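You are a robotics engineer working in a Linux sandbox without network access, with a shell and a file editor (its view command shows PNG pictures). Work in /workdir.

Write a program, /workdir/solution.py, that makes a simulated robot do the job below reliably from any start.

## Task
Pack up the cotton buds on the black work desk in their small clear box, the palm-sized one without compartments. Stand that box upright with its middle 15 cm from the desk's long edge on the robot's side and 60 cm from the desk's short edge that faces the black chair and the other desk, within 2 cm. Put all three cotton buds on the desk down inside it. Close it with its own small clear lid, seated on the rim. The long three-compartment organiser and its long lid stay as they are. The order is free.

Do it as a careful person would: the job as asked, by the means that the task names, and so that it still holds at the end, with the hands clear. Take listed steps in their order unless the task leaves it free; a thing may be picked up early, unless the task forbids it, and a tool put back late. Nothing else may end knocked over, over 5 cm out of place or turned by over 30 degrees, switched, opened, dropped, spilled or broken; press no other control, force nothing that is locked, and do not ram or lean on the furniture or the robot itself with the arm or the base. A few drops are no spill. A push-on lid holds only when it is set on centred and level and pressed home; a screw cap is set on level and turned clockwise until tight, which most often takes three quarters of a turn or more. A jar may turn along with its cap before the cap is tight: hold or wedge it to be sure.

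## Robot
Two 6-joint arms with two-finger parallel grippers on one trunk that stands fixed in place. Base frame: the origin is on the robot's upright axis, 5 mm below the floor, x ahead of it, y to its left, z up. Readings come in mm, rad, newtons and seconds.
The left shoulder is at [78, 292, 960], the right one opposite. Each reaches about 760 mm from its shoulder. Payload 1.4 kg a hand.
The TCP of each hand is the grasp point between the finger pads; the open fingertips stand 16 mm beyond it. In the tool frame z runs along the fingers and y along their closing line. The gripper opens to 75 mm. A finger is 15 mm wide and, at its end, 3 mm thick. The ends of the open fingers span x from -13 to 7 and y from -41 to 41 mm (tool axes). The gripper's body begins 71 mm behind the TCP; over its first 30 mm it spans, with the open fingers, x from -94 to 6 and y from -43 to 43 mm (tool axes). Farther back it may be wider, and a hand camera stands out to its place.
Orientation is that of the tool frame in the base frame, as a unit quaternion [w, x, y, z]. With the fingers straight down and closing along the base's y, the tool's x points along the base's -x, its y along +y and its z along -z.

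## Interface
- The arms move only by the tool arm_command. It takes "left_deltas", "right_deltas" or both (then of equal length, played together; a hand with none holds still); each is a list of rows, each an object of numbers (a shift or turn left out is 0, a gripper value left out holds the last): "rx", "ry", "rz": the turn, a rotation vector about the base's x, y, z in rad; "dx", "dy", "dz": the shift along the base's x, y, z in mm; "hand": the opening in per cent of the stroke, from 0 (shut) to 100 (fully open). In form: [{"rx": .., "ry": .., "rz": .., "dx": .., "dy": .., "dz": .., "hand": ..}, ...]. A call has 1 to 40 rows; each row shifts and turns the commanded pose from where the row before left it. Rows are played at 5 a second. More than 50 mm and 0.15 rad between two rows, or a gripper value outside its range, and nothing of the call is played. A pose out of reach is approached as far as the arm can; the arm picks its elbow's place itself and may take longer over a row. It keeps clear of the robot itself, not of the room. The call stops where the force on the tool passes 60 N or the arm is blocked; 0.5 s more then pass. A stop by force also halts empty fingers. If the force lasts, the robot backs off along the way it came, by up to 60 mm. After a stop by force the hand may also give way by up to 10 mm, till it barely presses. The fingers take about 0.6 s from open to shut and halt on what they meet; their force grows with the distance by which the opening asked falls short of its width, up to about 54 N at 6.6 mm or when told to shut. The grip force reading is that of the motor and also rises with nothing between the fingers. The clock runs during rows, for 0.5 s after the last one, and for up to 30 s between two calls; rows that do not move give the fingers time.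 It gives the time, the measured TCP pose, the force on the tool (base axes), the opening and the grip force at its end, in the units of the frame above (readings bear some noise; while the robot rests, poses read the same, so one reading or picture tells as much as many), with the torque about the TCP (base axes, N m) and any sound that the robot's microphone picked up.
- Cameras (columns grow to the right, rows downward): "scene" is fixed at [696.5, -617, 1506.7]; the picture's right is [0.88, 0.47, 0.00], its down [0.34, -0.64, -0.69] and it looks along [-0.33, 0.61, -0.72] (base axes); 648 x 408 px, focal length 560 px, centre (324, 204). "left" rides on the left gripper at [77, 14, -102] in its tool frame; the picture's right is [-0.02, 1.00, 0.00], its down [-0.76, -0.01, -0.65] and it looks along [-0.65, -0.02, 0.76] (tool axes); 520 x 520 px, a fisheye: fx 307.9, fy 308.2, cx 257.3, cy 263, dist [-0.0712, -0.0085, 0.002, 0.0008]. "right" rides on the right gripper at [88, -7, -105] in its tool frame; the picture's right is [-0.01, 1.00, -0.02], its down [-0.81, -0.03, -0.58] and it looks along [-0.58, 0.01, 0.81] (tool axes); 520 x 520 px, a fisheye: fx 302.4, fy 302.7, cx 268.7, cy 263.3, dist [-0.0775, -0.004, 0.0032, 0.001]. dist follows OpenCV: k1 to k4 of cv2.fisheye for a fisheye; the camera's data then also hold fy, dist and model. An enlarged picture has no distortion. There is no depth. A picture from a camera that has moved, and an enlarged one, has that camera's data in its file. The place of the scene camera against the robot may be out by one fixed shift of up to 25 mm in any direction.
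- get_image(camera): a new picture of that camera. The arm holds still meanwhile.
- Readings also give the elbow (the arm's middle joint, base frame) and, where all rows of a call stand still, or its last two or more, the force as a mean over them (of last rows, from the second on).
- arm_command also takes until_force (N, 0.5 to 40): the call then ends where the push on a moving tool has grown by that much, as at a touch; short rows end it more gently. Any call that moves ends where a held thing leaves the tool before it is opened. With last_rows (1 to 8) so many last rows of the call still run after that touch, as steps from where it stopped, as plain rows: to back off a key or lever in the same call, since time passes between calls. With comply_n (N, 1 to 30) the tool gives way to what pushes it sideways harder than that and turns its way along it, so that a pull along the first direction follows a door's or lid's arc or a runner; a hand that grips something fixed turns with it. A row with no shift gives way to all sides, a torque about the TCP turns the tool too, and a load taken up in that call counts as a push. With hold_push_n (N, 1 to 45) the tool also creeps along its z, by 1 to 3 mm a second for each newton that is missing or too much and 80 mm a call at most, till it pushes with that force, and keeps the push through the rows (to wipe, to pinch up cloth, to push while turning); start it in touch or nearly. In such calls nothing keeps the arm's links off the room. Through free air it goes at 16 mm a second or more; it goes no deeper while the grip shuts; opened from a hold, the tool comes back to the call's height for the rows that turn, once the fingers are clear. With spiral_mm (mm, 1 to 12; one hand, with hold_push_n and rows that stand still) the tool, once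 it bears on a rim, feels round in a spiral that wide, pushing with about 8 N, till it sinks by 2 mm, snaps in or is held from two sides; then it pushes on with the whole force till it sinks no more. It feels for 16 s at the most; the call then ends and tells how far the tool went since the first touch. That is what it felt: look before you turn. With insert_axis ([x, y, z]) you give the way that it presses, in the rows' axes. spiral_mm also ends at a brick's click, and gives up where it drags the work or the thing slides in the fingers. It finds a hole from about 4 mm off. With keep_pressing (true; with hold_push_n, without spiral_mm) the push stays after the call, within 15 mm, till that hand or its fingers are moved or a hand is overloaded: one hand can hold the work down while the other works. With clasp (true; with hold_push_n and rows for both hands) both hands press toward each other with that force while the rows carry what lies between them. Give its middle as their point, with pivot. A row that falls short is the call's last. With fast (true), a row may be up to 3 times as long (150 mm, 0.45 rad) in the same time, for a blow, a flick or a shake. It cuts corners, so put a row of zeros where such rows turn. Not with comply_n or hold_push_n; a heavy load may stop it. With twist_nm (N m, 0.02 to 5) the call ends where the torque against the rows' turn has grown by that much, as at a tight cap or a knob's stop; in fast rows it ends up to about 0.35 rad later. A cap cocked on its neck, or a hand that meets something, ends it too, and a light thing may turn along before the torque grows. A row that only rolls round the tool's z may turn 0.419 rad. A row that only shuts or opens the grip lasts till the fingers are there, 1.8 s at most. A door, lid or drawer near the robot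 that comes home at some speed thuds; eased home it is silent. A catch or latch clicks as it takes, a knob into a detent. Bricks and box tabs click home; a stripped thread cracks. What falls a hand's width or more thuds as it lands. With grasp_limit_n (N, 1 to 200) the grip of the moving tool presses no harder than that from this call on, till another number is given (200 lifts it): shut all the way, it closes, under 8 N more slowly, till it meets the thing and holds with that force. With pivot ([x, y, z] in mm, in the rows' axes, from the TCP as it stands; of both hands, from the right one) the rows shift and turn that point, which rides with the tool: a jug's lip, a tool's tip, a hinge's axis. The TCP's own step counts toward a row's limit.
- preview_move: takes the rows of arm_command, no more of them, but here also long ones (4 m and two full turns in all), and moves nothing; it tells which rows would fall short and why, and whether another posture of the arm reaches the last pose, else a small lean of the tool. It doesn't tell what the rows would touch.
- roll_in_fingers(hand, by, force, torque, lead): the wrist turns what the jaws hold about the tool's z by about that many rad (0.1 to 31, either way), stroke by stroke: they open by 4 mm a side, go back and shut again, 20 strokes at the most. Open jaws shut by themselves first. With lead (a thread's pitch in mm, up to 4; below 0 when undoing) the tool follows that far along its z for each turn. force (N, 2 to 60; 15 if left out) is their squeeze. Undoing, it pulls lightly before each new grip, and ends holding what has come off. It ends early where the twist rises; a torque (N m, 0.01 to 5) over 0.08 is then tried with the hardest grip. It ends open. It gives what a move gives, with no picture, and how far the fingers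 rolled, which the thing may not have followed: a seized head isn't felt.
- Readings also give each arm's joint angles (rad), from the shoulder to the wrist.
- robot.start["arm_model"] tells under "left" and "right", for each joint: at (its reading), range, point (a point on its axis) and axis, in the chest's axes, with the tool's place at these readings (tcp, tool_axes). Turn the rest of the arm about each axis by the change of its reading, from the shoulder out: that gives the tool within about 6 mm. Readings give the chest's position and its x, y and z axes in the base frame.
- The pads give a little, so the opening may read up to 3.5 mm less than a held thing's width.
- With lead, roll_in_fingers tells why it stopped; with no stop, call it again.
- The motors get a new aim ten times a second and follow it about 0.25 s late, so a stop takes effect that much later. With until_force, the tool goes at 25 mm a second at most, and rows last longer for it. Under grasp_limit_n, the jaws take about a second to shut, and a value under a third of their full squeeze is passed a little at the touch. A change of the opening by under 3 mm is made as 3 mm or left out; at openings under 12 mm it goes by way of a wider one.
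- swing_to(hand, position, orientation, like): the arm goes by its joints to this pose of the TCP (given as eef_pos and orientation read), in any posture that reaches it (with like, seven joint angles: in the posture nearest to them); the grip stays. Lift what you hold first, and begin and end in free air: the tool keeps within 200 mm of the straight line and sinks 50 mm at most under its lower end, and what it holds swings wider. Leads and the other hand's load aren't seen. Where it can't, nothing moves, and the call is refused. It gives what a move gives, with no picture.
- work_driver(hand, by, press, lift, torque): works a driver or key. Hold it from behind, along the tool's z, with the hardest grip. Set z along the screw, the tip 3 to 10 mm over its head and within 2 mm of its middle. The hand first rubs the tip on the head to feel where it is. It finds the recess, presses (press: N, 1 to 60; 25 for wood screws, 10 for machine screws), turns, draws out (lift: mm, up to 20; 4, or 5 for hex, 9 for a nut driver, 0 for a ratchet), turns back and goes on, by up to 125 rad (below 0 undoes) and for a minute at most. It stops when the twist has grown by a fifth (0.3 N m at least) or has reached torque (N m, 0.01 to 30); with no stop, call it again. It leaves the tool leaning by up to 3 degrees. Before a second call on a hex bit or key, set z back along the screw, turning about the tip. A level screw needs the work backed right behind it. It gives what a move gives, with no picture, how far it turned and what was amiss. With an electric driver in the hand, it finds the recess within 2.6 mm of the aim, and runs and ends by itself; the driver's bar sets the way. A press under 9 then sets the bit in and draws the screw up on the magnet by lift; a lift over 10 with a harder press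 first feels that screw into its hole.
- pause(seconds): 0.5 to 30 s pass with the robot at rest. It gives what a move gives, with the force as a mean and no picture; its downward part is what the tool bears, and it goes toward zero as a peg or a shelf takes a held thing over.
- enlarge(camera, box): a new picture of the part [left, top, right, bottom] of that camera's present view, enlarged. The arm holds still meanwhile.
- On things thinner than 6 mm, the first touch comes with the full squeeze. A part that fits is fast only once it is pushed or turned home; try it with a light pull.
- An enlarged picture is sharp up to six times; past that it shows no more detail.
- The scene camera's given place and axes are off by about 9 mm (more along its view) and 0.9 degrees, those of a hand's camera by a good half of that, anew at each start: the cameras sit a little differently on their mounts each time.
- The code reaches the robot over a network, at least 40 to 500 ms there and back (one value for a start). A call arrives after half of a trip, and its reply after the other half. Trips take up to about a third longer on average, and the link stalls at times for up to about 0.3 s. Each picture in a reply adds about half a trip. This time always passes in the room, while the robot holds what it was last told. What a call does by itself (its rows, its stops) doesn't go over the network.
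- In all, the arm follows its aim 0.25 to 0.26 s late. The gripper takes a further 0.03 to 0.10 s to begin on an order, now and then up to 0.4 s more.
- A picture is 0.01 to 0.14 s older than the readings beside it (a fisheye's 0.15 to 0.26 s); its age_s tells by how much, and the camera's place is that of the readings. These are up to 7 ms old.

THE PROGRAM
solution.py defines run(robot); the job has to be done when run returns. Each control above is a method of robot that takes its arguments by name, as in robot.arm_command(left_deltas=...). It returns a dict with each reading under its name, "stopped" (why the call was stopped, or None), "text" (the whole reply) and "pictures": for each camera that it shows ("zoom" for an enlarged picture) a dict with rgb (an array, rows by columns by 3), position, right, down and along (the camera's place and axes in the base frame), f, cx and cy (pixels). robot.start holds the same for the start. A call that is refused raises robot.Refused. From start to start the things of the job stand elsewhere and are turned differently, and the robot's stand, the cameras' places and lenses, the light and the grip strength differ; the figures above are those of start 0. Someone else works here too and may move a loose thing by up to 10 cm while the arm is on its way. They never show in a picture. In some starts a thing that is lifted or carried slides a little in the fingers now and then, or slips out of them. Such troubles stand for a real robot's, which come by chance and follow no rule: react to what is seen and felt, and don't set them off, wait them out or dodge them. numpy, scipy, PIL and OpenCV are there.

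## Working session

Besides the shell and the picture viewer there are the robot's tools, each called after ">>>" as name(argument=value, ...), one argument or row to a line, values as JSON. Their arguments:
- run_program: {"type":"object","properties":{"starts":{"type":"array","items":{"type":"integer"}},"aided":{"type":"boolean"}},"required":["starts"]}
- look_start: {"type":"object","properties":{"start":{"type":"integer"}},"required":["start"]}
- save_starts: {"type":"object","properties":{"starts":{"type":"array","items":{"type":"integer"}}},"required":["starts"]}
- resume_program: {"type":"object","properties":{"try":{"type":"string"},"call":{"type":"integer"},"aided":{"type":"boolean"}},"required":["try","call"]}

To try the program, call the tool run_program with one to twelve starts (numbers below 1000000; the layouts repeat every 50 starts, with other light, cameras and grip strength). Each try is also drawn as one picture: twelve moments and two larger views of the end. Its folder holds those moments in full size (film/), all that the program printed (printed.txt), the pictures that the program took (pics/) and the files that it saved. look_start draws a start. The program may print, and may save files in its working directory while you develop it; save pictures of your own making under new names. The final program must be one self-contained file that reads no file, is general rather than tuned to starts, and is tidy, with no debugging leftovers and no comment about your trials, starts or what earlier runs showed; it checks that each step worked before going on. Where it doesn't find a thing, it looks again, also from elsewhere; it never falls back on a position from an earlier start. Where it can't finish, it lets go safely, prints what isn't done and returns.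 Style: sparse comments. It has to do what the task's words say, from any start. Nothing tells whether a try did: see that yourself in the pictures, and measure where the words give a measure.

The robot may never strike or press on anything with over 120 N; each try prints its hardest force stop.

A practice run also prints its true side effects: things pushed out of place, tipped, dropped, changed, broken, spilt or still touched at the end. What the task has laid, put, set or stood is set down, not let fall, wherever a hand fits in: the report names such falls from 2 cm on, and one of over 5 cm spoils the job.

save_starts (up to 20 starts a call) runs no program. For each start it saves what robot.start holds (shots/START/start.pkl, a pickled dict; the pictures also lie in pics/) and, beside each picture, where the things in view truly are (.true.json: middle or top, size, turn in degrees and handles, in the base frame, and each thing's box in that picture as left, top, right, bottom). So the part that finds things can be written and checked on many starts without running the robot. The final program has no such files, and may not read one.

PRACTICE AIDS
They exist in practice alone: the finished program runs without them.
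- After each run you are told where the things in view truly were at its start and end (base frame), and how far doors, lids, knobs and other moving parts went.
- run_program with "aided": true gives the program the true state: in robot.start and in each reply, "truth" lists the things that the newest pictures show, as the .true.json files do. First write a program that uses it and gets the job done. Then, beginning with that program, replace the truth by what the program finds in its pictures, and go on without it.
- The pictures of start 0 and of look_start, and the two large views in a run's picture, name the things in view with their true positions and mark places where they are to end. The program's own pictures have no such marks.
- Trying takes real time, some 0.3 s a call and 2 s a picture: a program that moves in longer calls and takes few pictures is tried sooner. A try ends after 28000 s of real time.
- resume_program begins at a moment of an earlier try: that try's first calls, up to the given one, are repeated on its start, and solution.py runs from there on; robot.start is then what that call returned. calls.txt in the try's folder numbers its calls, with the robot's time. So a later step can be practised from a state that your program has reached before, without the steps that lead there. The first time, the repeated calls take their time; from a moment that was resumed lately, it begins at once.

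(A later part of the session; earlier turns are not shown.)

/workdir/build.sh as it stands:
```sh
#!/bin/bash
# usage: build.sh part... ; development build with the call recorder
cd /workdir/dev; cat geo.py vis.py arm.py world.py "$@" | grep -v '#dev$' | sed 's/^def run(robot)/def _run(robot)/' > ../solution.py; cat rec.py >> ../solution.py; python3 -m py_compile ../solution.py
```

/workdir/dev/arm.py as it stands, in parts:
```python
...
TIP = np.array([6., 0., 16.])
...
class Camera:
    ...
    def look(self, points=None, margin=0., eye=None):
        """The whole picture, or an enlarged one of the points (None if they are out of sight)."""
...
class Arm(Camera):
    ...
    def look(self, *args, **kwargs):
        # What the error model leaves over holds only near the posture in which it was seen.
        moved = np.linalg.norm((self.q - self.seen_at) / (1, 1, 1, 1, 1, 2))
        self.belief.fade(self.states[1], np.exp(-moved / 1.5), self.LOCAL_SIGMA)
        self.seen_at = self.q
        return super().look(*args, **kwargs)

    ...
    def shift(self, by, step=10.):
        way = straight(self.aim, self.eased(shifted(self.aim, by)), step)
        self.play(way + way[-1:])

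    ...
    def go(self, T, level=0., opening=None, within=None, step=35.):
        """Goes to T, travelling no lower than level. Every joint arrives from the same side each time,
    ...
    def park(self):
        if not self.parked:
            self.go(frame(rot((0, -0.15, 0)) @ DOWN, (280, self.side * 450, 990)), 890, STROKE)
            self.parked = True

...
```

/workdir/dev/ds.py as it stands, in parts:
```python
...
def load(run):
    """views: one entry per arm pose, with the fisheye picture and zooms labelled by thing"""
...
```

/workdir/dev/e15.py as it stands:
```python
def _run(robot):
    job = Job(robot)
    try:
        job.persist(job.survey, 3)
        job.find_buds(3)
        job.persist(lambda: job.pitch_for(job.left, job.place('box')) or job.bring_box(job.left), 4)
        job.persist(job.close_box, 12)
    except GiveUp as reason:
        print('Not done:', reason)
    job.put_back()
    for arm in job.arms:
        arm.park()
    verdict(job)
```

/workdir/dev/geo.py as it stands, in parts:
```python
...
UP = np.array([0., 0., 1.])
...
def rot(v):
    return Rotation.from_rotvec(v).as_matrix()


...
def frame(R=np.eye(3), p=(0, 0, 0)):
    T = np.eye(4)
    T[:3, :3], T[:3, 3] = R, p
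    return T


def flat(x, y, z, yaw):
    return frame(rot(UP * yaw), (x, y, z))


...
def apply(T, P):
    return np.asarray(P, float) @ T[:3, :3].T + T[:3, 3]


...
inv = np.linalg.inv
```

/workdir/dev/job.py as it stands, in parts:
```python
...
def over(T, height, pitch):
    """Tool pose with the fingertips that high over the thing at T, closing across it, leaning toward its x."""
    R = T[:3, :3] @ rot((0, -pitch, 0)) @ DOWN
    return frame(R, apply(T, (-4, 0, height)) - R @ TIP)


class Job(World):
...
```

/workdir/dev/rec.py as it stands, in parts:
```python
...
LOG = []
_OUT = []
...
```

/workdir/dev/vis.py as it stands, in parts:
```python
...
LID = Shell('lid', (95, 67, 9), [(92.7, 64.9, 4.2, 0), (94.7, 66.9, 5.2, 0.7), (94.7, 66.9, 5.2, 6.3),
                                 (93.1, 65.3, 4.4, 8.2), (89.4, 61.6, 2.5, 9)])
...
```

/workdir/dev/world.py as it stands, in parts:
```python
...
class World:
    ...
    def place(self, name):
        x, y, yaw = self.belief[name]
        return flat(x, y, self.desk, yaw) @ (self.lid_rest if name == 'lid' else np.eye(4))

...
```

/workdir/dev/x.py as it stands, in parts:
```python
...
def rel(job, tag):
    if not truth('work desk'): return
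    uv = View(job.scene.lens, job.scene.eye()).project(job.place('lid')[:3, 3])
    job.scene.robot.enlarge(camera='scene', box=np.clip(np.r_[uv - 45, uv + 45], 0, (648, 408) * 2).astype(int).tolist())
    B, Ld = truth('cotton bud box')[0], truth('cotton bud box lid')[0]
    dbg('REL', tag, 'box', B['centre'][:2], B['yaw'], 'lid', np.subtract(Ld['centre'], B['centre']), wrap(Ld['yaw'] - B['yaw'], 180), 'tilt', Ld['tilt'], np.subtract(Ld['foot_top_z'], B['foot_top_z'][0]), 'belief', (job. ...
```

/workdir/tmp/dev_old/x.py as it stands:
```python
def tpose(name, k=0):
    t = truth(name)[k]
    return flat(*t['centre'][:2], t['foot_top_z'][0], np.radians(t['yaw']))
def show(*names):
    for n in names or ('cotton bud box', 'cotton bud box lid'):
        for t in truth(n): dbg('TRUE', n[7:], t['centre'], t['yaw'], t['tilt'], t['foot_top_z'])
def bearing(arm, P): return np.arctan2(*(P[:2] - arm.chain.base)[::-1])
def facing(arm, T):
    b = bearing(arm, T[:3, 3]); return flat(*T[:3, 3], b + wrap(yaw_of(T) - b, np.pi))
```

```bash
cd /workdir && cat dev/geo.py dev/vis.py
```

```text
from itertools import islice, product

import numpy as np
import cv2
from scipy import ndimage
from scipy.spatial.transform import Rotation

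UP = np.array([0., 0., 1.])


def unit(v):
    return v / np.linalg.norm(v, axis=-1, keepdims=True)


def rot(v):
    return Rotation.from_rotvec(v).as_matrix()


def rotvec(R):
    return Rotation.from_matrix(R).as_rotvec()


def frame(R=np.eye(3), p=(0, 0, 0)):
    T = np.eye(4)
    T[:3, :3], T[:3, 3] = R, p
    return T


def flat(x, y, z, yaw):
    return frame(rot(UP * yaw), (x, y, z))


def twist(v):
    return frame(rot(v[3:]), v[:3])


def untwist(T):
    return np.r_[T[:3, 3], rotvec(T[:3, :3])]


def apply(T, P):
    return np.asarray(P, float) @ T[:3, :3].T + T[:3, 3]


def yaw_of(T):
    return np.arctan2(T[1, 0], T[0, 0])


def wrap(a, period=2 * np.pi):
    return (a + period / 2) % period - period / 2


inv = np.linalg.inv
from geo import *  #dev


def camera_frame(pic):
    u, _, vt = np.linalg.svd(np.column_stack([pic['right'], pic['down'], pic['along']]))
    return frame(u @ vt, pic['position'])


class View:
    """A picture and the pose T of the camera that took it."""

    def __init__(self, pic, T):
        self.pic, self.T = pic, T
        self.rgb = np.asarray(pic['rgb'], np.float32)
        self.grey = self.rgb.mean(axis=2)
        self.fisheye = pic.get('model') == 'fisheye'
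        self.focal = np.array([pic['f'], pic.get('fy', pic['f'])])
        self.centre = np.array([pic['cx'], pic['cy']])

    @property
    def eye(self):
        return self.T[:3, 3]

    def _bend(self, angle):
        return angle * np.polyval(list(self.pic['dist'][::-1]) + [1], angle ** 2)

    def project(self, P):
        c = (np.asarray(P, float) - self.eye) @ self.T[:3, :3]
        xy, z = c[..., :2], c[..., 2:]
        if self.fisheye:
            r = np.linalg.norm(xy, axis=-1, keepdims=True) + 1e-9
            xy = xy / r * self._bend(np.minimum(np.arctan2(r, z), 1.4))
        else:
            xy = xy / np.maximum(z, 1e-3)
        return xy * self.focal + self.centre

    def rays(self, uv):
        xy = (np.asarray(uv, float) - self.centre) / self.focal
        r = np.linalg.norm(xy, axis=-1, keepdims=True) + 1e-9
        angles = np.linspace(0, 1.4, 400)
        a = np.interp(r, self._bend(angles), angles) if self.fisheye else np.arctan(r)
        return np.concatenate([xy / r * np.sin(a), np.cos(a)], axis=-1) @ self.T[:3, :3].T

    def inside(self, uv, margin=2):
        h, w = self.grey.shape
        ok = np.all((uv >= margin) & (uv <= np.array([w, h]) - 1 - margin), axis=-1)
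        if self.fisheye:
            ok &= np.linalg.norm((uv - self.centre) / self.focal, axis=-1) < 0.9
        return ok

    def pixel_mm(self, P):
        return np.linalg.norm(P - self.eye) / self.focal[0]

    def sample(self, P, image, blur_mm=0.):
        """Picture values at a 2-D grid of points, and which of them are in sight."""
        uv = self.project(P)
        sigma = blur_mm / self.pixel_mm(P.reshape(-1, 3).mean(axis=0))
        if sigma > 0.5:
            image = cv2.GaussianBlur(image, (0, 0), sigma)
        pix = np.clip(uv, -9, 9999).astype(np.float32)
        values = cv2.remap(image, pix, None, cv2.INTER_LINEAR, borderMode=cv2.BORDER_REPLICATE)
        return values, self.inside(uv)


def ring(length, width, radius, z):
    points = []
    for k, (sx, sy) in enumerate(((1, 1), (-1, 1), (-1, -1), (1, -1))):
        a = (k + np.linspace(0, 1, 5)) * np.pi / 2
        points.append(np.c_[sx * (length / 2 - radius) + radius * np.cos(a),
                            sy * (width / 2 - radius) + radius * np.sin(a), np.full(5, z)])
    return np.vstack(points)


class Shell:
    """Outer shape of the box or lid: rounded rectangles stacked over the middle of its foot."""

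    def __init__(self, name, size, rings):
        self.name, self.size = name, np.array(size, float)
        self.points = np.vstack([ring(*r) for r in rings])
        self.footprint = np.array(list(product(*np.linspace(-self.size[:2], self.size[:2], 7).T / 2, [0])))

    def gap(self, T, points):
        """Level distance from the shell at T to the nearest of the points."""
        outside = abs(apply(inv(T), points)[:, :2]) - self.size[:2] / 2
        return np.linalg.norm(np.maximum(outside, 0), axis=1).min(initial=999)


BOX = Shell('box', (88, 60, 20), [(85.6, 57.6, 2.8, 0), (88, 60, 4, 1.2), (88, 60, 4, 18.8), (85.6, 57.6, 2.8, 20)])
LID = Shell('lid', (95, 67, 9), [(92.7, 64.9, 4.2, 0), (94.7, 66.9, 5.2, 0.7), (94.7, 66.9, 5.2, 6.3),
                                 (93.1, 65.3, 4.4, 8.2), (89.4, 61.6, 2.5, 9)])


def outline(shell, T, eye, spacing=1.5):
    """Points on the silhouette as seen from eye, with its tangents and outward normals."""
    P = apply(T, shell.points)
    w = unit(P.mean(axis=0) - eye)
    u = unit(np.cross(w, T[:3, 0] + 0.3 * T[:3, 1]))
    rel = (P - eye) @ np.column_stack([u, np.cross(w, u), w])
    hull = P[cv2.convexHull(np.float32(1e3 * rel[:, :2] / rel[:, 2:]), returnPoints=False)[:, 0]]
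    hull = np.vstack([hull, hull[:1]])
    arc = np.r_[0, np.cumsum(np.linalg.norm(np.diff(hull, axis=0), axis=1))]
    s = np.arange(spacing / 2, arc[-1], spacing)
    k = np.searchsorted(arc, s) - 1
    tangent = unit(hull[k + 1] - hull[k])
    X = hull[k] + tangent * (s - arc[k])[:, None]
    normal = unit(np.cross(tangent, X - eye))
    return X, tangent, normal * np.sign(np.sum(normal * (X - P.mean(axis=0)), axis=1))[:, None]


class Map:
    """A picture laid flat on the plane at height z; rows run along y, columns along x."""

    def __init__(self, view, z, lo, hi, step):
        self.view, self.z, self.lo, self.step = view, z, np.array(lo, float), step
        x, y = np.meshgrid(np.arange(lo[0], hi[0], step), np.arange(lo[1], hi[1], step))
        self.P = np.dstack([x, y, np.full_like(x, z, float)])
        self.rgb, self.valid = view.sample(self.P, view.rgb, 0.45 * step)
        self.grey = self.rgb.mean(axis=2)

    def at(self, image, xy):
        pix = ((xy - self.lo) / self.step).astype(np.float32)
        return cv2.remap(image, pix, None, cv2.INTER_LINEAR)


def stroke(length, angle):
    """Kernel that averages along a line through its middle."""
    n = int(length / 2) + 2
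    x, y = np.meshgrid(np.arange(-n, n + 1.), np.arange(-n, n + 1.))
    along, across = x * np.cos(angle) + y * np.sin(angle), y * np.cos(angle) - x * np.sin(angle)
    k = np.clip(1 - abs(across), 0, 1) * np.clip(length / 2 - abs(along), 0, 1)
    return np.float32(k / k.sum())


def peaks(score, radius, count, least):
    rows, cols = np.nonzero((score == ndimage.maximum_filter(score, int(2 * radius) + 1)) & (score > least))
    order = np.argsort(-score[rows, cols])[:count]
    return list(zip(rows[order], cols[order]))


def match_shell(m, shell, count=3, yaws=np.radians(np.arange(0, 180, 3))):
    """Rough poses at which all four sides of the shell lie on edges of the map, best first."""
    level = np.log(cv2.GaussianBlur(m.grey, (0, 0), 0.8) + 15)
    gx, gy = (cv2.Sobel(level, cv2.CV_32F, a, 1 - a, scale=1 / 8) for a in (1, 0))
    known = cv2.erode(np.uint8(m.valid), np.ones((5, 5))) > 0
    strength = np.hypot(gx, gy) + 1e-6
    weight = np.tanh(strength / 0.03)
    eye, xy = m.view.eye, m.P[..., :2]
    lift = (eye[2] - m.z) / (eye[2] - m.z - shell.size[2] + 0.5)
    best, best_yaw = np.zeros_like(gx), np.zeros_like(gx)
    for yaw in yaws:
        sides = []
        for k in range(4):
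            a = yaw + k * np.pi / 2
            n = np.array([np.cos(a), np.sin(a)])
            inward = -(gx * n[0] + gy * n[1]) / strength
            edge = np.where(known, weight * inward ** 8 * np.where(inward > 0, 1, 0.4), 0.2).astype(np.float32)
            line = cv2.filter2D(edge, -1, stroke((shell.size[1 - k % 2] - 8) / m.step, a + np.pi / 2))
            foot = xy + n * (shell.size[k % 2] / 2 - 0.5)
            top = eye[:2] + (foot - eye[:2]) * lift
            sides.append(m.at(line, np.where(((top - foot) @ n > 0)[..., None], top, foot)))
        score = np.prod(np.maximum(sides, 0) + 0.1, axis=0) ** 0.25 - 0.1
        best_yaw[score > best] = yaw
        best = np.maximum(best, score)
    return [(best[p], flat(*m.P[p], best_yaw[p])) for p in peaks(best * m.valid, 12 / m.step, count, 0.25)]


def edge_evidence(view, X, tangent, normal, reach):
    """For each silhouette point: how much each offset along its normal looks like the outermost edge."""
    pixel = view.pixel_mm(X.mean(axis=0))
    sigma = max(0.3, 0.7 * pixel)
    ds = sigma / 3
    s = np.arange(-reach - 1, reach + 4, ds)
    P = X[:, None] + s[:, None] * normal[:, None]
    runs = [view.sample(P + t * tangent[:, None], view.grey, 0.2) for t in np.linspace(-1.2, 1.2, 7)]
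    level = np.log(np.mean([r[0] for r in runs], axis=0) + 15)
    seen = runs[3][1][:, abs(s) < reach + 1].all(axis=1)
    rise = -ndimage.gaussian_filter1d(level, 3, axis=1, order=1, mode='nearest') * 7.5
    rise = np.where(rise > 0, rise, -0.5 * rise)
    gap, span = 9, max(3, int(2.5 / ds))
    beyond = ndimage.maximum_filter1d(rise, span, axis=1, mode='nearest')
    beyond = ndimage.shift(beyond, (0, -gap - span // 2), order=0, mode='nearest')
    crest = rise / (ndimage.maximum_filter1d(rise, 9, axis=1) + 1e-6)
    evidence = np.tanh(rise / 0.06) * crest ** 4 / (1 + (beyond / 0.07) ** 2)
    keep = abs(s) <= reach
    return s[keep], evidence[:, keep], seen


def fit_shell(view, shell, T, spread=(8, 8, 5, .05, .05, .1)):
    """Refines the pose T on the silhouette. Returns it with its information matrix and a score in 0..1."""
    prior = np.diag(1 / np.square(spread, dtype=float))
    start, pixel = T, view.pixel_mm(T[:3, 3])
    for width in (2.5, 1.6, 1.0, 0.6, 0.4, 0.3):
        width = max(width, 0.6 * pixel)
        X, tangent, normal = outline(shell, T, view.eye)
        s, evidence, seen = edge_evidence(view, X, tangent, normal, 1 + 2.5 * width)
        n, r = normal @ T[:3, :3], apply(inv(T), X)
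        A = np.c_[n, np.cross(r, n)]
        away, step = untwist(inv(start) @ T), np.zeros(6)
        for _ in range(8):
            like = evidence * np.exp(-0.5 * ((s - (A @ step)[:, None]) / width) ** 2)
            support = like.max(axis=1) * seen
            offset = (like ** 2 @ s) / (np.sum(like ** 2, axis=1) + 1e-12)
            w = support / (8 * width ** 2)
            info = A.T @ (A * w[:, None])
            step = np.linalg.solve(info + prior, A.T @ (w * offset) - prior @ away)
        T = T @ twist(step)
    fit_shell.dbg = X, normal, offset - A @ step, support, seen
    return T, info, support.sum() / max(seen.sum(), 0.7 * len(seen))


def recognise(view, shell, T, reach):
    """The best fit of the shell within reach (mm) of T; a wide reach takes in all turns."""
    m = Map(view, T[2, 3], T[:2, 3] - 65 - reach, T[:2, 3] + 65 + reach, 2.)
    yaws = yaw_of(T) + np.radians(np.arange(-90, 90, 3) if reach > 20 else np.arange(-12, 13, 3))
    fits = [fit_shell(view, shell, fit_shell(view, shell, S)[0]) for _, S in match_shell(m, shell, 2, yaws)]
    return max(fits, key=lambda fit: fit[2], default=(T, None, 0.))


def shows_rim(view, T):
    """Whether the thin bright line of an open box's rim runs round the box pose T."""
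    s, ridges = np.arange(-3.6, 3.7, 0.2), []
    for k in range(4):
        x, y = np.meshgrid(BOX.size[k % 2] / 2 - 1.2 + s, np.linspace(-0.4, 0.4, 120) * BOX.size[1 - k % 2])
        grey, _ = view.sample(apply(T @ flat(0, 0, BOX.size[2], k * np.pi / 2), np.dstack([x, y, 0 * x])), view.grey, 0.2)
        level = np.log(grey.reshape(6, 20, -1).mean(axis=1) + 15)
        sides = np.maximum(level[:, s < -1.3].mean(axis=1), level[:, s > 1.3].mean(axis=1))
        ridges.append(level[:, abs(s) < 1].max(axis=1) - sides)
    dbg('   rim', np.median(ridges))
    return np.median(ridges) > 0.06


BUD_LENGTH = 73.
BUD_ENDS = np.array([(-BUD_LENGTH / 2, 0, 0), (BUD_LENGTH / 2, 0, 0)])


def match_buds(m, count=6):
    """Rough poses of bright, thin strokes as long as a bud, best first."""
    level = np.log(m.grey + 25)
    width = 2 * int(5 / m.step) + 1
    disc = cv2.getStructuringElement(cv2.MORPH_ELLIPSE, (width, width))
    ridge = np.tanh(cv2.morphologyEx(level, cv2.MORPH_TOPHAT, disc) / 0.6) * m.valid
    xy = m.P[..., :2]
    best, best_yaw = np.zeros_like(ridge), np.zeros_like(ridge)
    for yaw in np.radians(np.arange(0, 180, 3)):
        u = np.array([np.cos(yaw), np.sin(yaw)])
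        line = cv2.filter2D(ridge, -1, stroke(14 / m.step, yaw))
        on = np.min([m.at(line, xy + u * s) for s in (-26, -13, 0, 13, 26)], axis=0)
        past = np.mean([m.at(line, xy + u * s) for s in (-52, 52)], axis=0)
        beside = np.mean([m.at(line, xy + u * s + u[::-1] * (-t, t)) for s in (-13, 13) for t in (-6, 6)], axis=0)
        score = on - 0.7 * past - beside
        best_yaw[score > best] = yaw
        best = np.maximum(best, score)
    return [(best[p], flat(*m.P[p], best_yaw[p])) for p in peaks(best, 12 / m.step, count, 0.12)]


def patch(view, T, s, t):
    """Brightness and warmth of colour on T's plane, at s along its x (columns) and t along its y (rows)."""
    rgb, seen = view.sample(apply(T, np.dstack(np.meshgrid(s, t, 0.))), view.rgb)
    rgb = cv2.GaussianBlur(rgb, (0, 0), 1.5)
    return rgb.mean(axis=2), np.log((rgb[..., 0] + 15) / (rgb[..., 2] + 15)), seen


def over_ground(strip):
    return np.maximum(strip - np.maximum(np.median(strip[:8], axis=0), np.median(strip[-8:], axis=0)), 0)


def run_through(mask, k):
    labels, _ = ndimage.label(ndimage.binary_closing(mask, np.ones(7)))
    return (labels == labels[k]) & (labels > 0)


def fit_bud(view, T):
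    """Pose of the bud that lies near T, on T's plane, and a score in 0..1 for its looks."""
    s, t = np.arange(-58, 58, 0.25), np.arange(-7, 7.1, 0.25)
    for _ in range(3):
        grey, warmth, seen = patch(view, T, s, t)
        excess = over_ground(np.sqrt(grey))
        height = excess[abs(t) < 4].max(axis=0)
        typical = np.median(height[abs(s) < 25])
        run = run_through(height > 0.33 * typical, len(s) // 2)
        if typical < 0.6 or run.sum() < 160:
            return T, 0.
        mass = np.maximum(excess - 0.4 * height, 0)[:, run] + 1e-9
        slope, offset = np.polyfit(s[run], t @ mass / mass.sum(axis=0), 1)
        a, b = s[run][[0, -1]]
        T = T @ flat((a + b) / 2, offset + slope * (a + b) / 2, 0, np.arctan(slope))
    if not seen[len(t) // 2, (s > a - 2) & (s < b + 2)].all():
        return T, 0.
    width, core = excess.sum(axis=0) / (height + 1e-6), warmth[abs(t) < 0.8].mean(axis=0)
    heads, stick = [abs(s - c) < 2.5 for c in (a + 6.5, b - 6.5)], abs(s - (a + b) / 2) < 15
    thicker = min(width[h].mean() for h in heads) / np.median(width[stick])
    paler = np.median(core[stick]) - max(core[h].mean() for h in heads)
    fit_bud.dbg = b - a, thicker, paler, typical
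    marks = (1.4 - abs(b - a - BUD_LENGTH - 2) / 12, (thicker - 1) / 0.3, 0.4 + paler / 0.1)
    return T, float(np.prod(np.clip(marks, 0, 1)))


def find_bud_end(view, T):
    """Where on T's x axis the bright stroke ends that runs from T toward -x, or None without a stroke."""
    s, t = np.arange(-62, -8, 0.25), np.arange(-9, 9.1, 0.25)
    height = over_ground(np.sqrt(patch(view, T, s, t)[0]))[abs(t) < 5].max(axis=0)
    typical = np.median(height[s > -22])
    run = run_through(height > 0.4 * typical, np.searchsorted(s, -15))
    dbg('   stick', typical)
    return s[run][0] if run.any() and typical > 0.9 else None


def buds_within(view, T):
    """Poses of the buds on the plane T of the box's floor, told by their wooden sticks."""
    s, t = np.arange(-38, 38, 0.3), np.arange(-28, 28, 0.3)
    _, warmth, _ = patch(view, T, s, t)
    wood = np.dstack(np.meshgrid(s, t))[warmth > np.median(warmth) + 0.08]
    left, found = wood, []
    while len(left) > 500 and len(found) < 3:
        votes = []
        for yaw in np.radians(np.arange(-60, 61, 1.5)):
            counts = np.histogram(left @ (-np.sin(yaw), np.cos(yaw)), np.arange(-30, 30, 0.3))[0]
            counts = np.convolve(counts, np.ones(9), 'same')
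            votes.append((counts.max(), yaw, 0.3 * counts.argmax() - 29.85))
        count, yaw, offset = max(votes)
        dbg('   wood', count, np.degrees(yaw), offset)
        if count < 500:
            break
        along, across = rot(UP * yaw)[:2, :2].T
        middle = np.percentile(wood[abs(wood @ across - offset) < 1] @ along, (4, 96)).mean()
        found.append(T @ flat(*(middle * along + offset * across), 0, yaw))
        left = left[abs(left @ across - offset) > 2]
    return found


def find_tip(view, near):
    """Pixel of the end of the dark finger that is expected at near (view and near in the tool's frame)."""
    grey = cv2.GaussianBlur(view.grey, (0, 0), 1.5)
    dark = np.percentile(grey, 4)
    pixel = view.pixel_mm(near)
    size = 2 * int(0.6 / pixel) + 1
    outward = unit(np.diff(view.project([near, near + UP]), axis=0)[0])
    tips = []
    for factor in (1.4, 1.7, 2.0):
        mask = cv2.morphologyEx(np.uint8(grey < dark * factor + 3), cv2.MORPH_OPEN,
                                cv2.getStructuringElement(cv2.MORPH_ELLIPSE, (size, size)))
        labels, count = ndimage.label(mask)
        if not count:
            continue
        pix = np.argwhere(labels == 1 + np.argmax(np.bincount(labels.ravel())[1:]))[:, ::-1]
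        reach = pix @ outward
        end = pix[reach > reach.max() - 1 / pixel].mean(axis=0)
        tips.append(end + outward * (reach.max() - end @ outward))
    return np.median(tips, axis=0) if tips else None


def find_edge(m, axis, allowed):
    """Two points on the straight border where, going up the axis (0: x, 1: y), the wood-coloured floor
    gives way to the grey desk. Only the allowed part of the map counts."""
    smooth = cv2.GaussianBlur(m.rgb, (0, 0), 0.7)
    warmth = np.log((smooth[..., 0] + 4) / (smooth[..., 2] + 4))
    warm = np.clip((warmth - np.percentile(warmth[m.valid], 25) - 0.08) / 0.2, 0, 1)
    warm, valid, allowed, P = (np.moveaxis(a, 1 - axis, 1) for a in (warm, m.valid, allowed, m.P))
    n = int(16 / m.step)
    step = ndimage.correlate1d(warm, np.r_[np.ones(n), -np.ones(n)] / n, axis=1)
    step *= ndimage.minimum_filter1d(valid, 2 * n, axis=1, mode='constant') & allowed
    rows, cols = np.nonzero((step > 0.55) & (step == ndimage.maximum_filter1d(step, 2 * n, axis=1)))
    if len(rows) * m.step < 80:
        return None
    votes = [np.bincount(np.int32((cols - s * rows + 200) / 2)) for s in np.arange(-0.2, 0.2, 0.005)]
    k = np.argmax([v.max() for v in votes])
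    line = (0.005 * k - 0.2, 2 * np.argmax(votes[k]) - 199)
    for tolerance in (2.5, 1.5):
        on = abs(cols - np.polyval(line, rows)) < tolerance
        line = np.polyfit(rows[on], cols[on], 1)
    if on.sum() * m.step < 80:
        return None
    ends = np.percentile(rows[on], (10, 90))
    across = np.eye(3)[axis] * m.step
    return np.array([P[int(r), 0] + across * (np.polyval(line, int(r)) - 0.5) for r in ends])
```

```bash
cd /workdir && grep -n "spiral\|hold_push\|comply" dev/*.py | head -20; ls runs | tr '\n' ' '; cat tmp/rel.sh; cat tmp/pz.py; cat tmp/lm.py
```

```text
002_start1 004_start0 005_start0 006_start0 006_start1 006_start11 006_start3 007_start1 007_start3 008_start1 009_start1 010_start1 011_start1 012_start0 012_start13 012_start16 013_start13 014_start13 015_start13 016_start18 016_start2 016_start20 016_start25 016_start28 016_start8 017_start1 017_start12 017_start15 017_start25 018_start0 018_start13 019_start0 019_start13 020_start0 020_start1 020_start15 020_start25 020_start27 020_start8 021_start0 022_start0 023_start1 023_start15 023_start27 024_start1 024_start15 024_start4 024_start5 025_start4 025_start5 026_start4 027_start5 #!/bin/bash
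for d in /workdir/runs/$1_start${2:-*}; do echo "== $(basename $d)"; grep -E "${3:-REL|LIE|HELD|SETBACK|STOP|DRAG|REACH}" $d/dbg.txt | sed 's/  */ /g; s/\.0\b//g; s/\. / /g; s/\.\]/]/g; s/REL //; s/box \[[^]]*\] [-0-9]* //' | cut -c1-130; done
import sys,pickle,glob,numpy as np
np.set_printoptions(precision=1,suppress=True,linewidth=200)
d=sorted(glob.glob('runs/%s*'%sys.argv[1]))[0]; L=pickle.load(open(d+'/log.pkl','rb'))
for i in range(int(sys.argv[2]),min(len(L),int(sys.argv[3])+1)):
    n,k,r=L[i]
    if n!='arm_command': continue
    a='left' if 'left_deltas' in k else 'right'; rows=k[a+'_deltas']
    print(i,a,len(rows),np.array([sum(x[c] for x in rows) for c in('dx','dy','dz')]),np.array(r[a+'_eef_pos']),np.array(r[a+'_contact_force']),r[a+'_grip_width'],[l for l in r['text'].split('\n') if 'sound' in l or 'click' in l or 'heard' in l])
# lm.py run cols scale idx...
import sys, cv2, numpy as np, pickle, glob
d=sorted(glob.glob('runs/%s*'%sys.argv[1]))[0]
L=pickle.load(open(d+'/log.pkl','rb')); cols=int(sys.argv[2]); sc=float(sys.argv[3]); ims=[]
for a in sys.argv[4:]:
    g=1
    if a.endswith('g'): a=a[:-1]; g=.6
    p=list(L[int(a)][2]['pictures'].values())[0]
    im=p['rgb'] if isinstance(p['rgb'],np.ndarray) else cv2.imdecode(np.frombuffer(p['rgb'],np.uint8),1)
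    im=np.uint8((im[:,:,::-1]/255.)**g*255)
    im=cv2.resize(im,None,fx=sc,fy=sc,interpolation=cv2.INTER_AREA); cv2.putText(im,a,(3,14),0,.5,(0,255,255),1); ims.append(im)
H=max(i.shape[0] for i in ims); W=max(i.shape[1] for i in ims)
ims=[cv2.copyMakeBorder(i,0,H-i.shape[0],0,W-i.shape[1],0) for i in ims]
while len(ims)%cols: ims.append(np.zeros_like(ims[0]))
cv2.imwrite('tmp/a.png',np.vstack([np.hstack(ims[i:i+cols]) for i in range(0,len(ims),cols)]))
```

```bash
cd /workdir && for r in 021 022 023 024 025; do bash tmp/rel.sh $r '*' 'REL (ON|FREE|NUDGE|PRESSED)' 2>/dev/null | cut -c1-150 | head -70; done
```

```text
== 021_start0
== 022_start0
== 023_start1
[192] ON lid [-3 -5 15] 0 tilt 1 [20 30] belief [-2 -1]
[195] FREE lid [-3 -5 14] 0 tilt 6 [14 35] belief [-2 -1]
[200] NUDGE lid [-10 -25 13] 2 tilt 9 [10 35] belief [4 3]
[205] NUDGE lid [-53 -22 8] 20 tilt 16 [ 0 37] belief [15 1]
[267] NUDGE lid [-72 -20 5] 41 tilt 13 [ 0 30] belief [14 -5]
[326] ON lid [-3 -5 15] 1 tilt 1 [19 30] belief [-4 2]
[329] FREE lid [-4 -5 12] 1 tilt 5 [14 29] belief [-3 2]
[335] NUDGE lid [-29 -33 5] 0 tilt 18 [ 0 30] belief [ 5 16]
[340] NUDGE lid [-29 -34 5] 0 tilt 18 [ 0 30] belief [ 2 19]
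[352] PRESSED lid [-28 -35 5] 0 tilt 18 [ 0 30] belief [-5 -1]
== 023_start15
[174] ON lid [ 19 -78 27] 1 tilt 1 [32 42] belief [-23 74]
[177] FREE lid [ 19 -78 27] 1 tilt 1 [32 42] belief [-23 74]
[182] NUDGE lid [ -9 -21 13] -2 tilt 8 [12 34] belief [5 8]
[187] NUDGE lid [-22 -20 12] 4 tilt 9 [10 35] belief [3 9]
[200] PRESSED lid [-22 -20 12] 4 tilt 9 [10 35] belief [-1 2]
[213] NUDGE lid [-23 -21 12] 4 tilt 9 [10 35] belief [-0 14]
[226] NUDGE lid [-13 -21 13] -3 tilt 8 [11 34] belief [-9 7]
== 023_start27
== 024_start1
[91] ON lid [-4 -5 15] 1 tilt 0 [20 30] belief [ 0 -3]
[94] FREE lid [-5 -5 14] 1 tilt 6 [14 35] belief [ 1 -3]
[99] NUDGE lid [-5 -1 14] 1 tilt 6 [14 35] belief [2 3]
[104] NUDGE lid [ 0 -3 12] 0 tilt 5 [15 29] belief [3 5]
[118] PRESSED lid [ 0 -3 12] 0 tilt 5 [15 29] belief [-3 -5]
[132] NUDGE lid [ 0 -1 12] 0 tilt 5 [15 30] belief [-1 1]
[145] PRESSED lid [ 0 0 10] -1 tilt 0 [15 24] belief [-5 -4]
== 024_start15
[108] ON lid [ -29 -147 22] 21 tilt 2 [26 39] belief [ 26 144]
[111] FREE lid [ -29 -147 22] 21 tilt 2 [26 39] belief [ 26 144]
[116] NUDGE lid [ -29 -147 22] 21 tilt 2 [26 39] belief [ 25 154]
[121] NUDGE lid [-1 -1 12] 0 tilt 3 [15 29] belief [3 8]
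[135] PRESSED lid [-1 -1 12] 0 tilt 3 [15 29] belief [0 1]
== 024_start4
[97] ON lid [-4 -6 14] 0 tilt 1 [19 30] belief [1 1]
[100] FREE lid [-5 -7 14] 0 tilt 6 [13 34] belief [2 2]
[105] NUDGE lid [-4 -6 14] 0 tilt 6 [13 34] belief [2 6]
[111] NUDGE lid [-4 -6 14] 0 tilt 6 [13 34] belief [3 7]
[125] NUDGE lid [-4 -6 14] 0 tilt 6 [13 34] belief [-1 2]
[137] PRESSED lid [-4 -7 14] 0 tilt 6 [13 34] belief [-6 13]
[152] NUDGE lid [-6 -4 14] -2 tilt 6 [14 34] belief [0 3]
[165] NUDGE lid [-4 -5 14] -2 tilt 6 [14 34] belief [1 7]
[177] PRESSED lid [-6 -5 14] -2 tilt 6 [13 34] belief [-2 -1]
[198] ON lid [-3 6 19] -2 tilt 4 [21 36] belief [-1 -3]
[201] FREE lid [-2 10 14] -2 tilt 7 [13 34] belief [-1 -3]
[206] NUDGE lid [-3 9 14] -2 tilt 7 [13 34] belief [-1 -9]
[211] NUDGE lid [-2 10 14] -1 tilt 7 [13 34] belief [ 0 -9]
[225] PRESSED lid [-2 11 14] -1 tilt 7 [13 34] belief [-7 5]
[239] NUDGE lid [-3 10 14] -1 tilt 7 [13 34] belief [-2 -7]
[253] NUDGE lid [ 1 12 11] 0 tilt 6 [13 29] belief [ -0 -15]
[268] PRESSED lid [ 1 13 11] 0 tilt 6 [13 29] belief [-7 2]
== 024_start5
[96] ON lid [-3 -4 15] 0 tilt 0 [20 29] belief [2 0]
[99] FREE lid [-3 -5 14] 0 tilt 6 [14 34] belief [2 1]
[104] NUDGE lid [-4 0 12] -1 tilt 3 [15 30] belief [3 6]
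[110] NUDGE lid [-4 0 12] 0 tilt 3 [15 30] belief [3 6]
[123] PRESSED lid [-4 -1 12] 0 tilt 3 [15 29] belief [1 2]
[136] NUDGE lid [-4 0 12] -1 tilt 3 [15 29] belief [4 1]
[148] PRESSED lid [-4 0 12] 0 tilt 3 [15 29] belief [1 2]
[162] NUDGE lid [-4 0 12] -1 tilt 3 [15 29] belief [4 2]
[174] PRESSED lid [-4 0 12] -1 tilt 3 [15 29] belief [1 1]
[209] NUDGE lid [-4 0 12] -1 tilt 3 [15 29] belief [5 2]
[222] PRESSED lid [-4 0 12] -1 tilt 3 [15 29] belief [1 1]
[236] NUDGE lid [-4 0 12] 0 tilt 3 [15 29] belief [5 1]
[248] PRESSED lid [-4 0 12] -1 tilt 3 [15 29] belief [2 2]
== 025_start4
[92] ON lid [-4 2 14] 1 tilt 1 [19 29] belief [0 1]
[95] FREE lid [-5 1 14] 0 tilt 6 [14 34] belief [1 2]
[107] NUDGE lid [-3 4 12] 1 tilt 3 [14 29] belief [-2 -1]
[118] NUDGE lid [-1 0 11] 0 tilt 2 [15 28] belief [-2 3]
[131] PRESSED lid [-1 0 11] 0 tilt 2 [15 27] belief [-7 -5]
[149] NUDGE lid [ 0 0 11] 0 tilt 2 [15 27] belief [1 4]
[162] PRESSED lid [-1 1 11] 0 tilt 2 [15 27] belief [-5 3]
[181] NUDGE lid [ 0 1 11] -1 tilt 2 [15 27] belief [1 5]
[194] PRESSED lid [-1 0 11] 0 tilt 2 [15 27] belief [-1 6]
[271] NUDGE lid [ 0 0 11] -1 tilt 2 [15 27] belief [ 9 -10]
== 025_start5
[91] ON lid [-4 -1 15] 0 tilt 0 [20 30] belief [ 3 -0]
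[94] FREE lid [-5 -2 14] -1 tilt 6 [14 34] belief [4 1]
[106] NUDGE lid [-3 3 12] 0 tilt 3 [15 29] belief [ 5 -1]
[117] NUDGE lid [-1 1 12] 0 tilt 3 [15 29] belief [2 2]
[130] PRESSED lid [-2 1 12] 0 tilt 3 [15 29] belief [ 3 -0]
[148] NUDGE lid [-2 1 12] 0 tilt 3 [15 29] belief [1 1]
[162] PRESSED lid [-2 1 12] 0 tilt 3 [15 29] belief [-4 -2]
[189] NUDGE lid [-1 1 12] 0 tilt 3 [15 29] belief [2 2]
[203] PRESSED lid [-2 2 12] 0 tilt 3 [15 29] belief [ 1 -2]
[258] NUDGE lid [-1 1 12] 0 tilt 3 [15 29] belief [ 9 -8]
[271] PRESSED lid [-2 2 12] 0 tilt 3 [15 29] belief [ 3 -2]
```

```bash
cd /workdir && cat runs/027_start5/printed.txt | cut -c1-220; tail -22 runs/027_start5/calls.txt | cut -c1-100; ls runs/027_start5 runs/027_start5/film; cat shots/5/pics/000_scene.true.json | python3 -c "
import json,sys
d=json.load(sys.stdin)
for t in (d if isinstance(d,list) else d.get('things',d)):
    if 'cotton bud box' in t['name']: print(t)
"
```

```text
0 box [501.0, -33.0] -41.0 lid [-1.  2. 12.] 0.0 tilt 3 [15. 29.]  [-38.   2.  11.] [63. -1.  8.] [-12.  -1.   1.] [-1.  0.  2.]
3 box [502.0, -34.0] -41.0 lid [-2.  2. 12.] 0.0 tilt 3 [16. 29.]  [-36.   1.  12.] [61.  0.  4.] [-2. -0.  1.] [ 1. -1.  2.]
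6 box [502.0, -34.0] -41.0 lid [-2.  2. 12.] 0.0 tilt 2 [17. 29.]  [-35.  -0.  13.] [59.  1.  4.] [-4. -1.  1.] [7. 1. 2.]
9 box [502.0, -33.0] -41.0 lid [-2.  1. 12.] 0.0 tilt 2 [17. 29.]  [-35.  -0.  14.] [57.  0.  4.] [-2.  1.  0.] [7. 1. 2.]
12 box [502.0, -33.0] -41.0 lid [-1.  1. 12.] 0.0 tilt 1 [19. 29.]  [-34.  -1.  16.] [56.  0.  3.] [-3.  1.  0.] [ 6. -5.  2.]
15 box [503.0, -33.0] -41.0 lid [-1.  0. 12.] 0.0 tilt 3 [20. 35.]  [-31.  -1.  22.] [55.  1.  4.] [-9.  0.  2.] [14.  0.  3.]
101 259.8 s enlarge
102 261.8 s arm_command
103 263.7 s arm_command
104 265.6 s arm_command
105 267.6 s arm_command
106 267.8 s enlarge
107 297.6 s arm_command
108 302.9 s arm_command
109 309.2 s arm_command
110 312.4 s arm_command
111 315.3 s arm_command
112 315.5 s enlarge
113 318.3 s arm_command
114 318.6 s enlarge
115 321.4 s arm_command
116 321.6 s enlarge
117 324.5 s arm_command
118 324.7 s enlarge
119 327.5 s arm_command
120 327.7 s enlarge
121 330.6 s arm_command
122 330.8 s enlarge
runs/027_start5:
calls.txt
dbg.txt
film
film.png
log.pkl
pics
printed.txt
solution.py
views.pkl

runs/027_start5/film:
00_0s.png
01_20s.png
02_43s.png
03_65s.png
04_84s.png
05_105s.png
06_129s.png
07_154s.png
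08_182s.png
09_217s.png
10_260s.png
11_331s.png
{'name': 'cotton bud box', 'centre': [387.0, -257.0, 765.0], 'size': [88.0, 60.0, 20.0], 'yaw': -1.0, 'tilt': 0, 'foot_top_z': [755.0, 775.0], 'box': [185, 232, 234, 284]}
{'name': 'cotton bud box lid', 'centre': [603.0, -135.0, 760.0], 'size': [95.0, 67.0, 9.0], 'yaw': 61.0, 'tilt': 0, 'foot_top_z': [755.0, 764.0], 'box': [295, 313, 363, 361]}
```

```bash
cd /workdir && python3 tmp/lm.py 027 3 0.9 106g 112g 114g 116g 120g 122g
```

```text
(no output)
```

View /workdir/tmp/a.png

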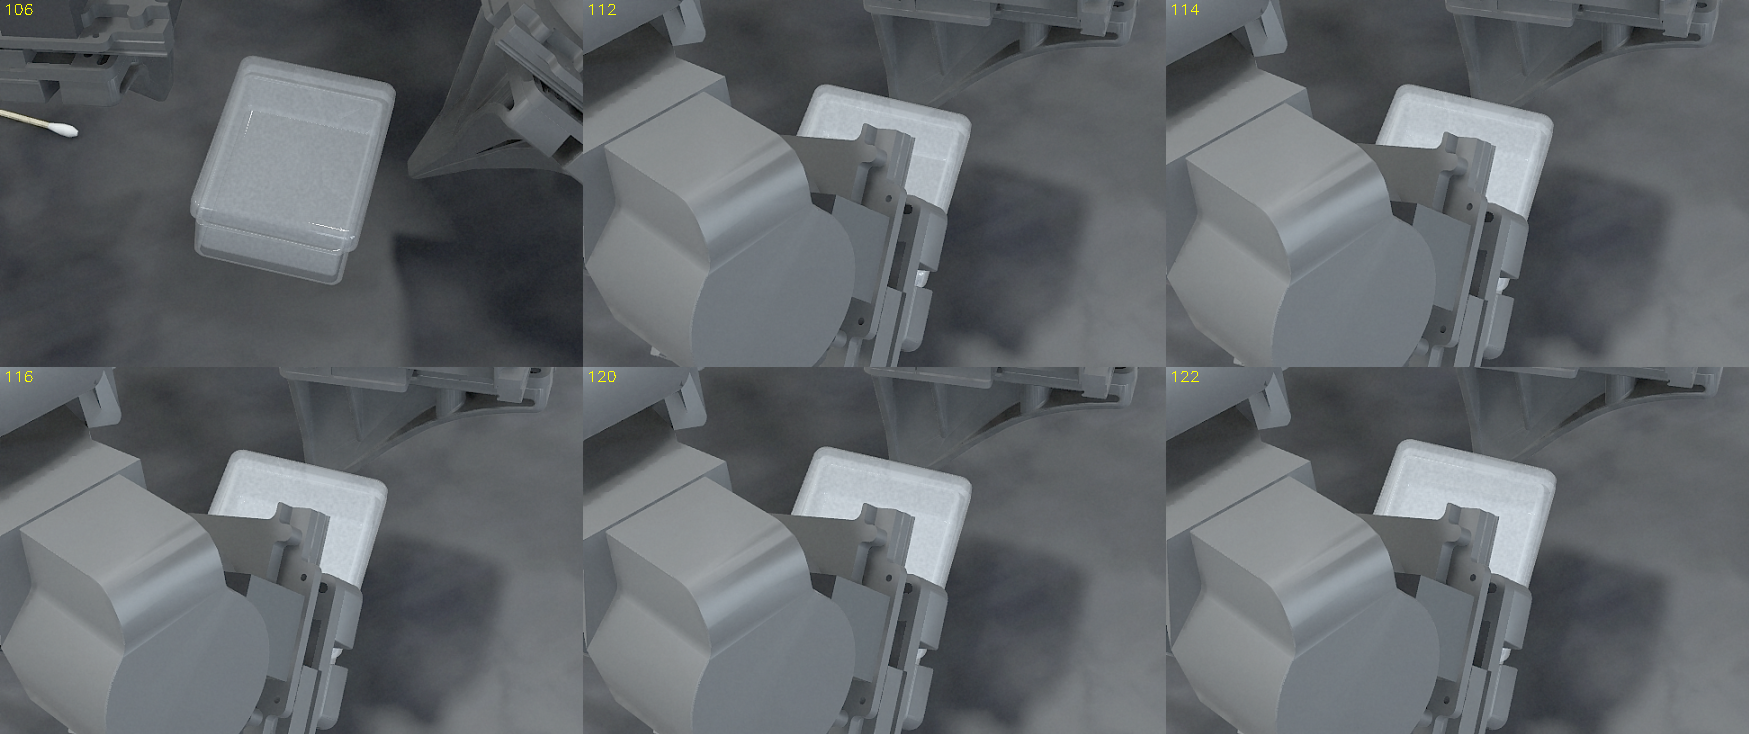

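```bash
cd /workdir && cat > dev/e18.py <<'EOF'
class Done(BaseException): pass
_n0 = Job.nudge_lid
def nudge_lid(self, side):
    if len(LOG) < 106: return _n0(self, side)
    lid = self.place('lid')
    span = LID.size[:2] @ abs(side @ lid[:3, :2]) / 2 + 13
    pusher, stop = self.arms if side[1] > 0 else self.arms[::-1]
    hands = (stop, -side, 1, 0.6), (pusher, side, 10, 0.25)
    pusher.park()
    for arm, out, height, lean in hands:
        P = np.r_[lid[:2, 3], self.desk + height] + span * out
        across = arm.facing(flat(*P, np.arctan2(out[0], -out[1])))
        turns = [rot(lean * np.cross(UP, out)) @ over(across, 0, pitch)[:3, :3] for pitch in np.arange(0.1, 0.65, 0.1)]
        poses = [frame(R, P - R @ TIP) for R in turns]
        arm.go(next(filter(arm.reaches, poses), poses[-1]), self.desk + 75, 0, within=2.5)
    B = inv(flat(*lid[:2, 3], self.desk, np.arctan2(-side[1], -side[0])))
    def rep(tag):
        rel(self, tag); print(_OUT[-1][10:].split('belief')[0], *[apply(B @ a.pose, TIP).round() for a in (pusher, stop)], *[(B[:3, :3] @ a.force).round() for a in (pusher, stop)])
    pusher.shift(-34 * side, 3)
    rep('0')
    for a in (pusher, stop):
        a.look(); a.look([TIP - 10 * UP], 45, a.eye_mount)
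    raise Done
Job.nudge_lid = nudge_lid
_run0 = _run
def _run(robot):
    try: _run0(robot)
    except Done: pass
EOF
cat resume.txt; ./build.sh x.py job.py e15.py e18.py
```

```text
025_start5 106
```

>>> resume_program(
  try="025_start5",
  call=106,
  aided=true,
)

```text
start 5: the program ran to its end; ended at 315 s after 10 calls; force stops 0; side effects: bud box is still touched; bud box lid is still touched; picture: runs/028_start5/film.png
truly, at the start (base frame, mm): cotton bud box middle [387.0, -257.0, 765.0], turned -1.0 degrees; work desk top [664.0, 75.0, 755.0], turned -85.0 degrees; cotton bud middle [527.0, 183.0, 757.0], turned -90.0 degrees; cotton bud middle [400.0, -117.0, 757.0], turned -134.0 degrees; cotton bud middle [407.0, 248.0, 757.0], turned -117.0 degrees; cotton bud box lid middle [603.0, -135.0, 760.0], turned 61.0 degrees; nail sticker sheet middle [704.0, -288.0, 756.0], its own corners [[685.0, -336.0, 755.0], [745.0, -319.0, 755.0], [723.0, -240.0, 755.0], [663.0, -257.0, 755.0]], 100% lying open
truly, at the end (base frame, mm): cotton bud box middle [501.0, -33.0, 765.0], turned -41.0 degrees; work desk top [664.0, 75.0, 755.0], turned -85.0 degrees; cotton bud middle [527.0, 183.0, 757.0], turned -90.0 degrees; cotton bud middle [400.0, -117.0, 757.0], turned -134.0 degrees; cotton bud middle [407.0, 248.0, 757.0], turned -117.0 degrees; cotton bud box lid middle [500.0, -31.0, 777.0], turned -42.0 degrees; silver stud pouch middle [762.0, -69.0, 758.0]; pink bead pouch middle [750.0, 5.0, 758.0]; empty film wrapper middle [788.0, -126.0, 757.0], its own corners [[749.0, -116.0, 760.0], [751.0, -137.0, 755.0], [826.0, -137.0, 760.0], [826.0, -114.0, 756.0]], 87% lying open; nail sticker sheet middle [704.0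, -288.0, 756.0], its own corners [[685.0, -336.0, 755.0], [745.0, -319.0, 755.0], [723.0, -240.0, 755.0], [663.0, -257.0, 755.0]], 100% lying open; black bead pouch middle [787.0, -217.0, 762.0]; pearl bead pouch middle [826.0, -187.0, 758.0]; clear box lid middle [810.0, 162.0, 761.0], turned -89.0 degrees; gold stud pouch middle [826.0, -303.0, 759.0]; beige cloth middle [758.0, -427.0, 761.0], its own corners [[837.0, -339.0, 763.0], [831.0, -354.0, 766.0], [832.0, -378.0, 770.0], [833.0, -339.0, 759.0]], 26% lying open; practice tile middle [615.0, 407.0, 760.0], turned -12.0 degrees
0 box [501.0, -33.0] -41.0 lid [-1.  2. 12.] -1.0 tilt 3 [15. 29.]  [-35.   1.   6.] [61. -1.  2.] [-6. -3.  2.] [-4. -3.  3.]
```

```bash
cd /workdir && python3 tmp/lm.py 028 2 1.2 113g 114g 115g 116g
```

```text
(no output)
```

View /workdir/tmp/a.png

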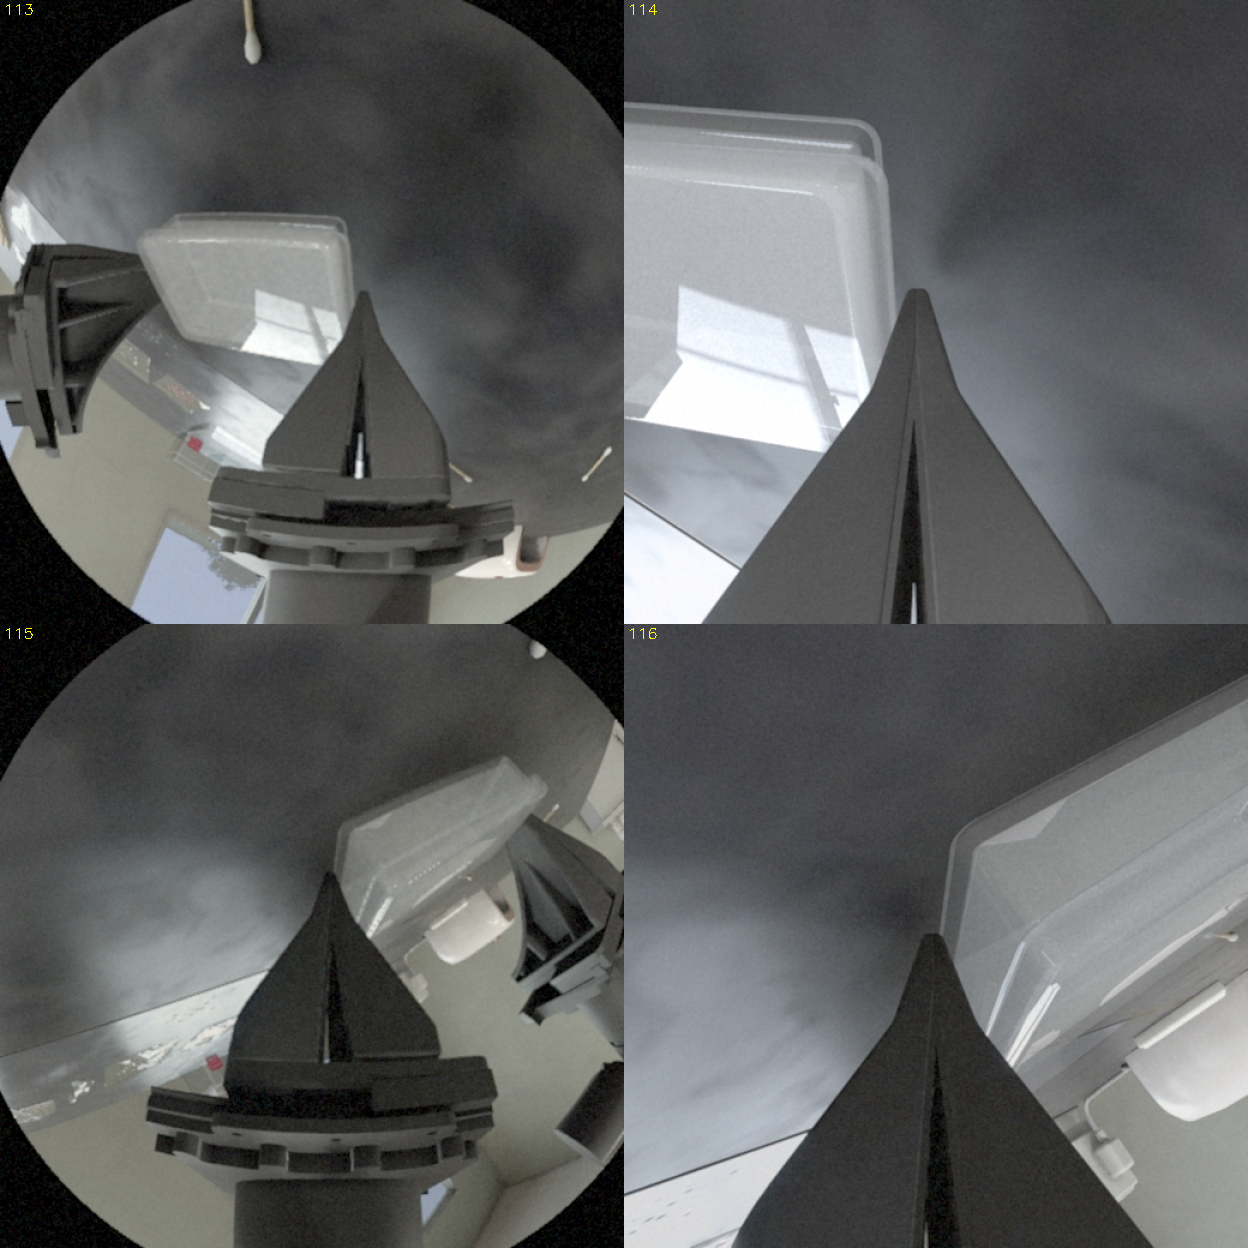

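```bash
cd /workdir && sed -i 's/(stop, -side, 1, 0.6)/(stop, -side, 3, 0.85)/' dev/e18.py && ./build.sh x.py job.py e15.py e18.py
```

```text
(no output)
```

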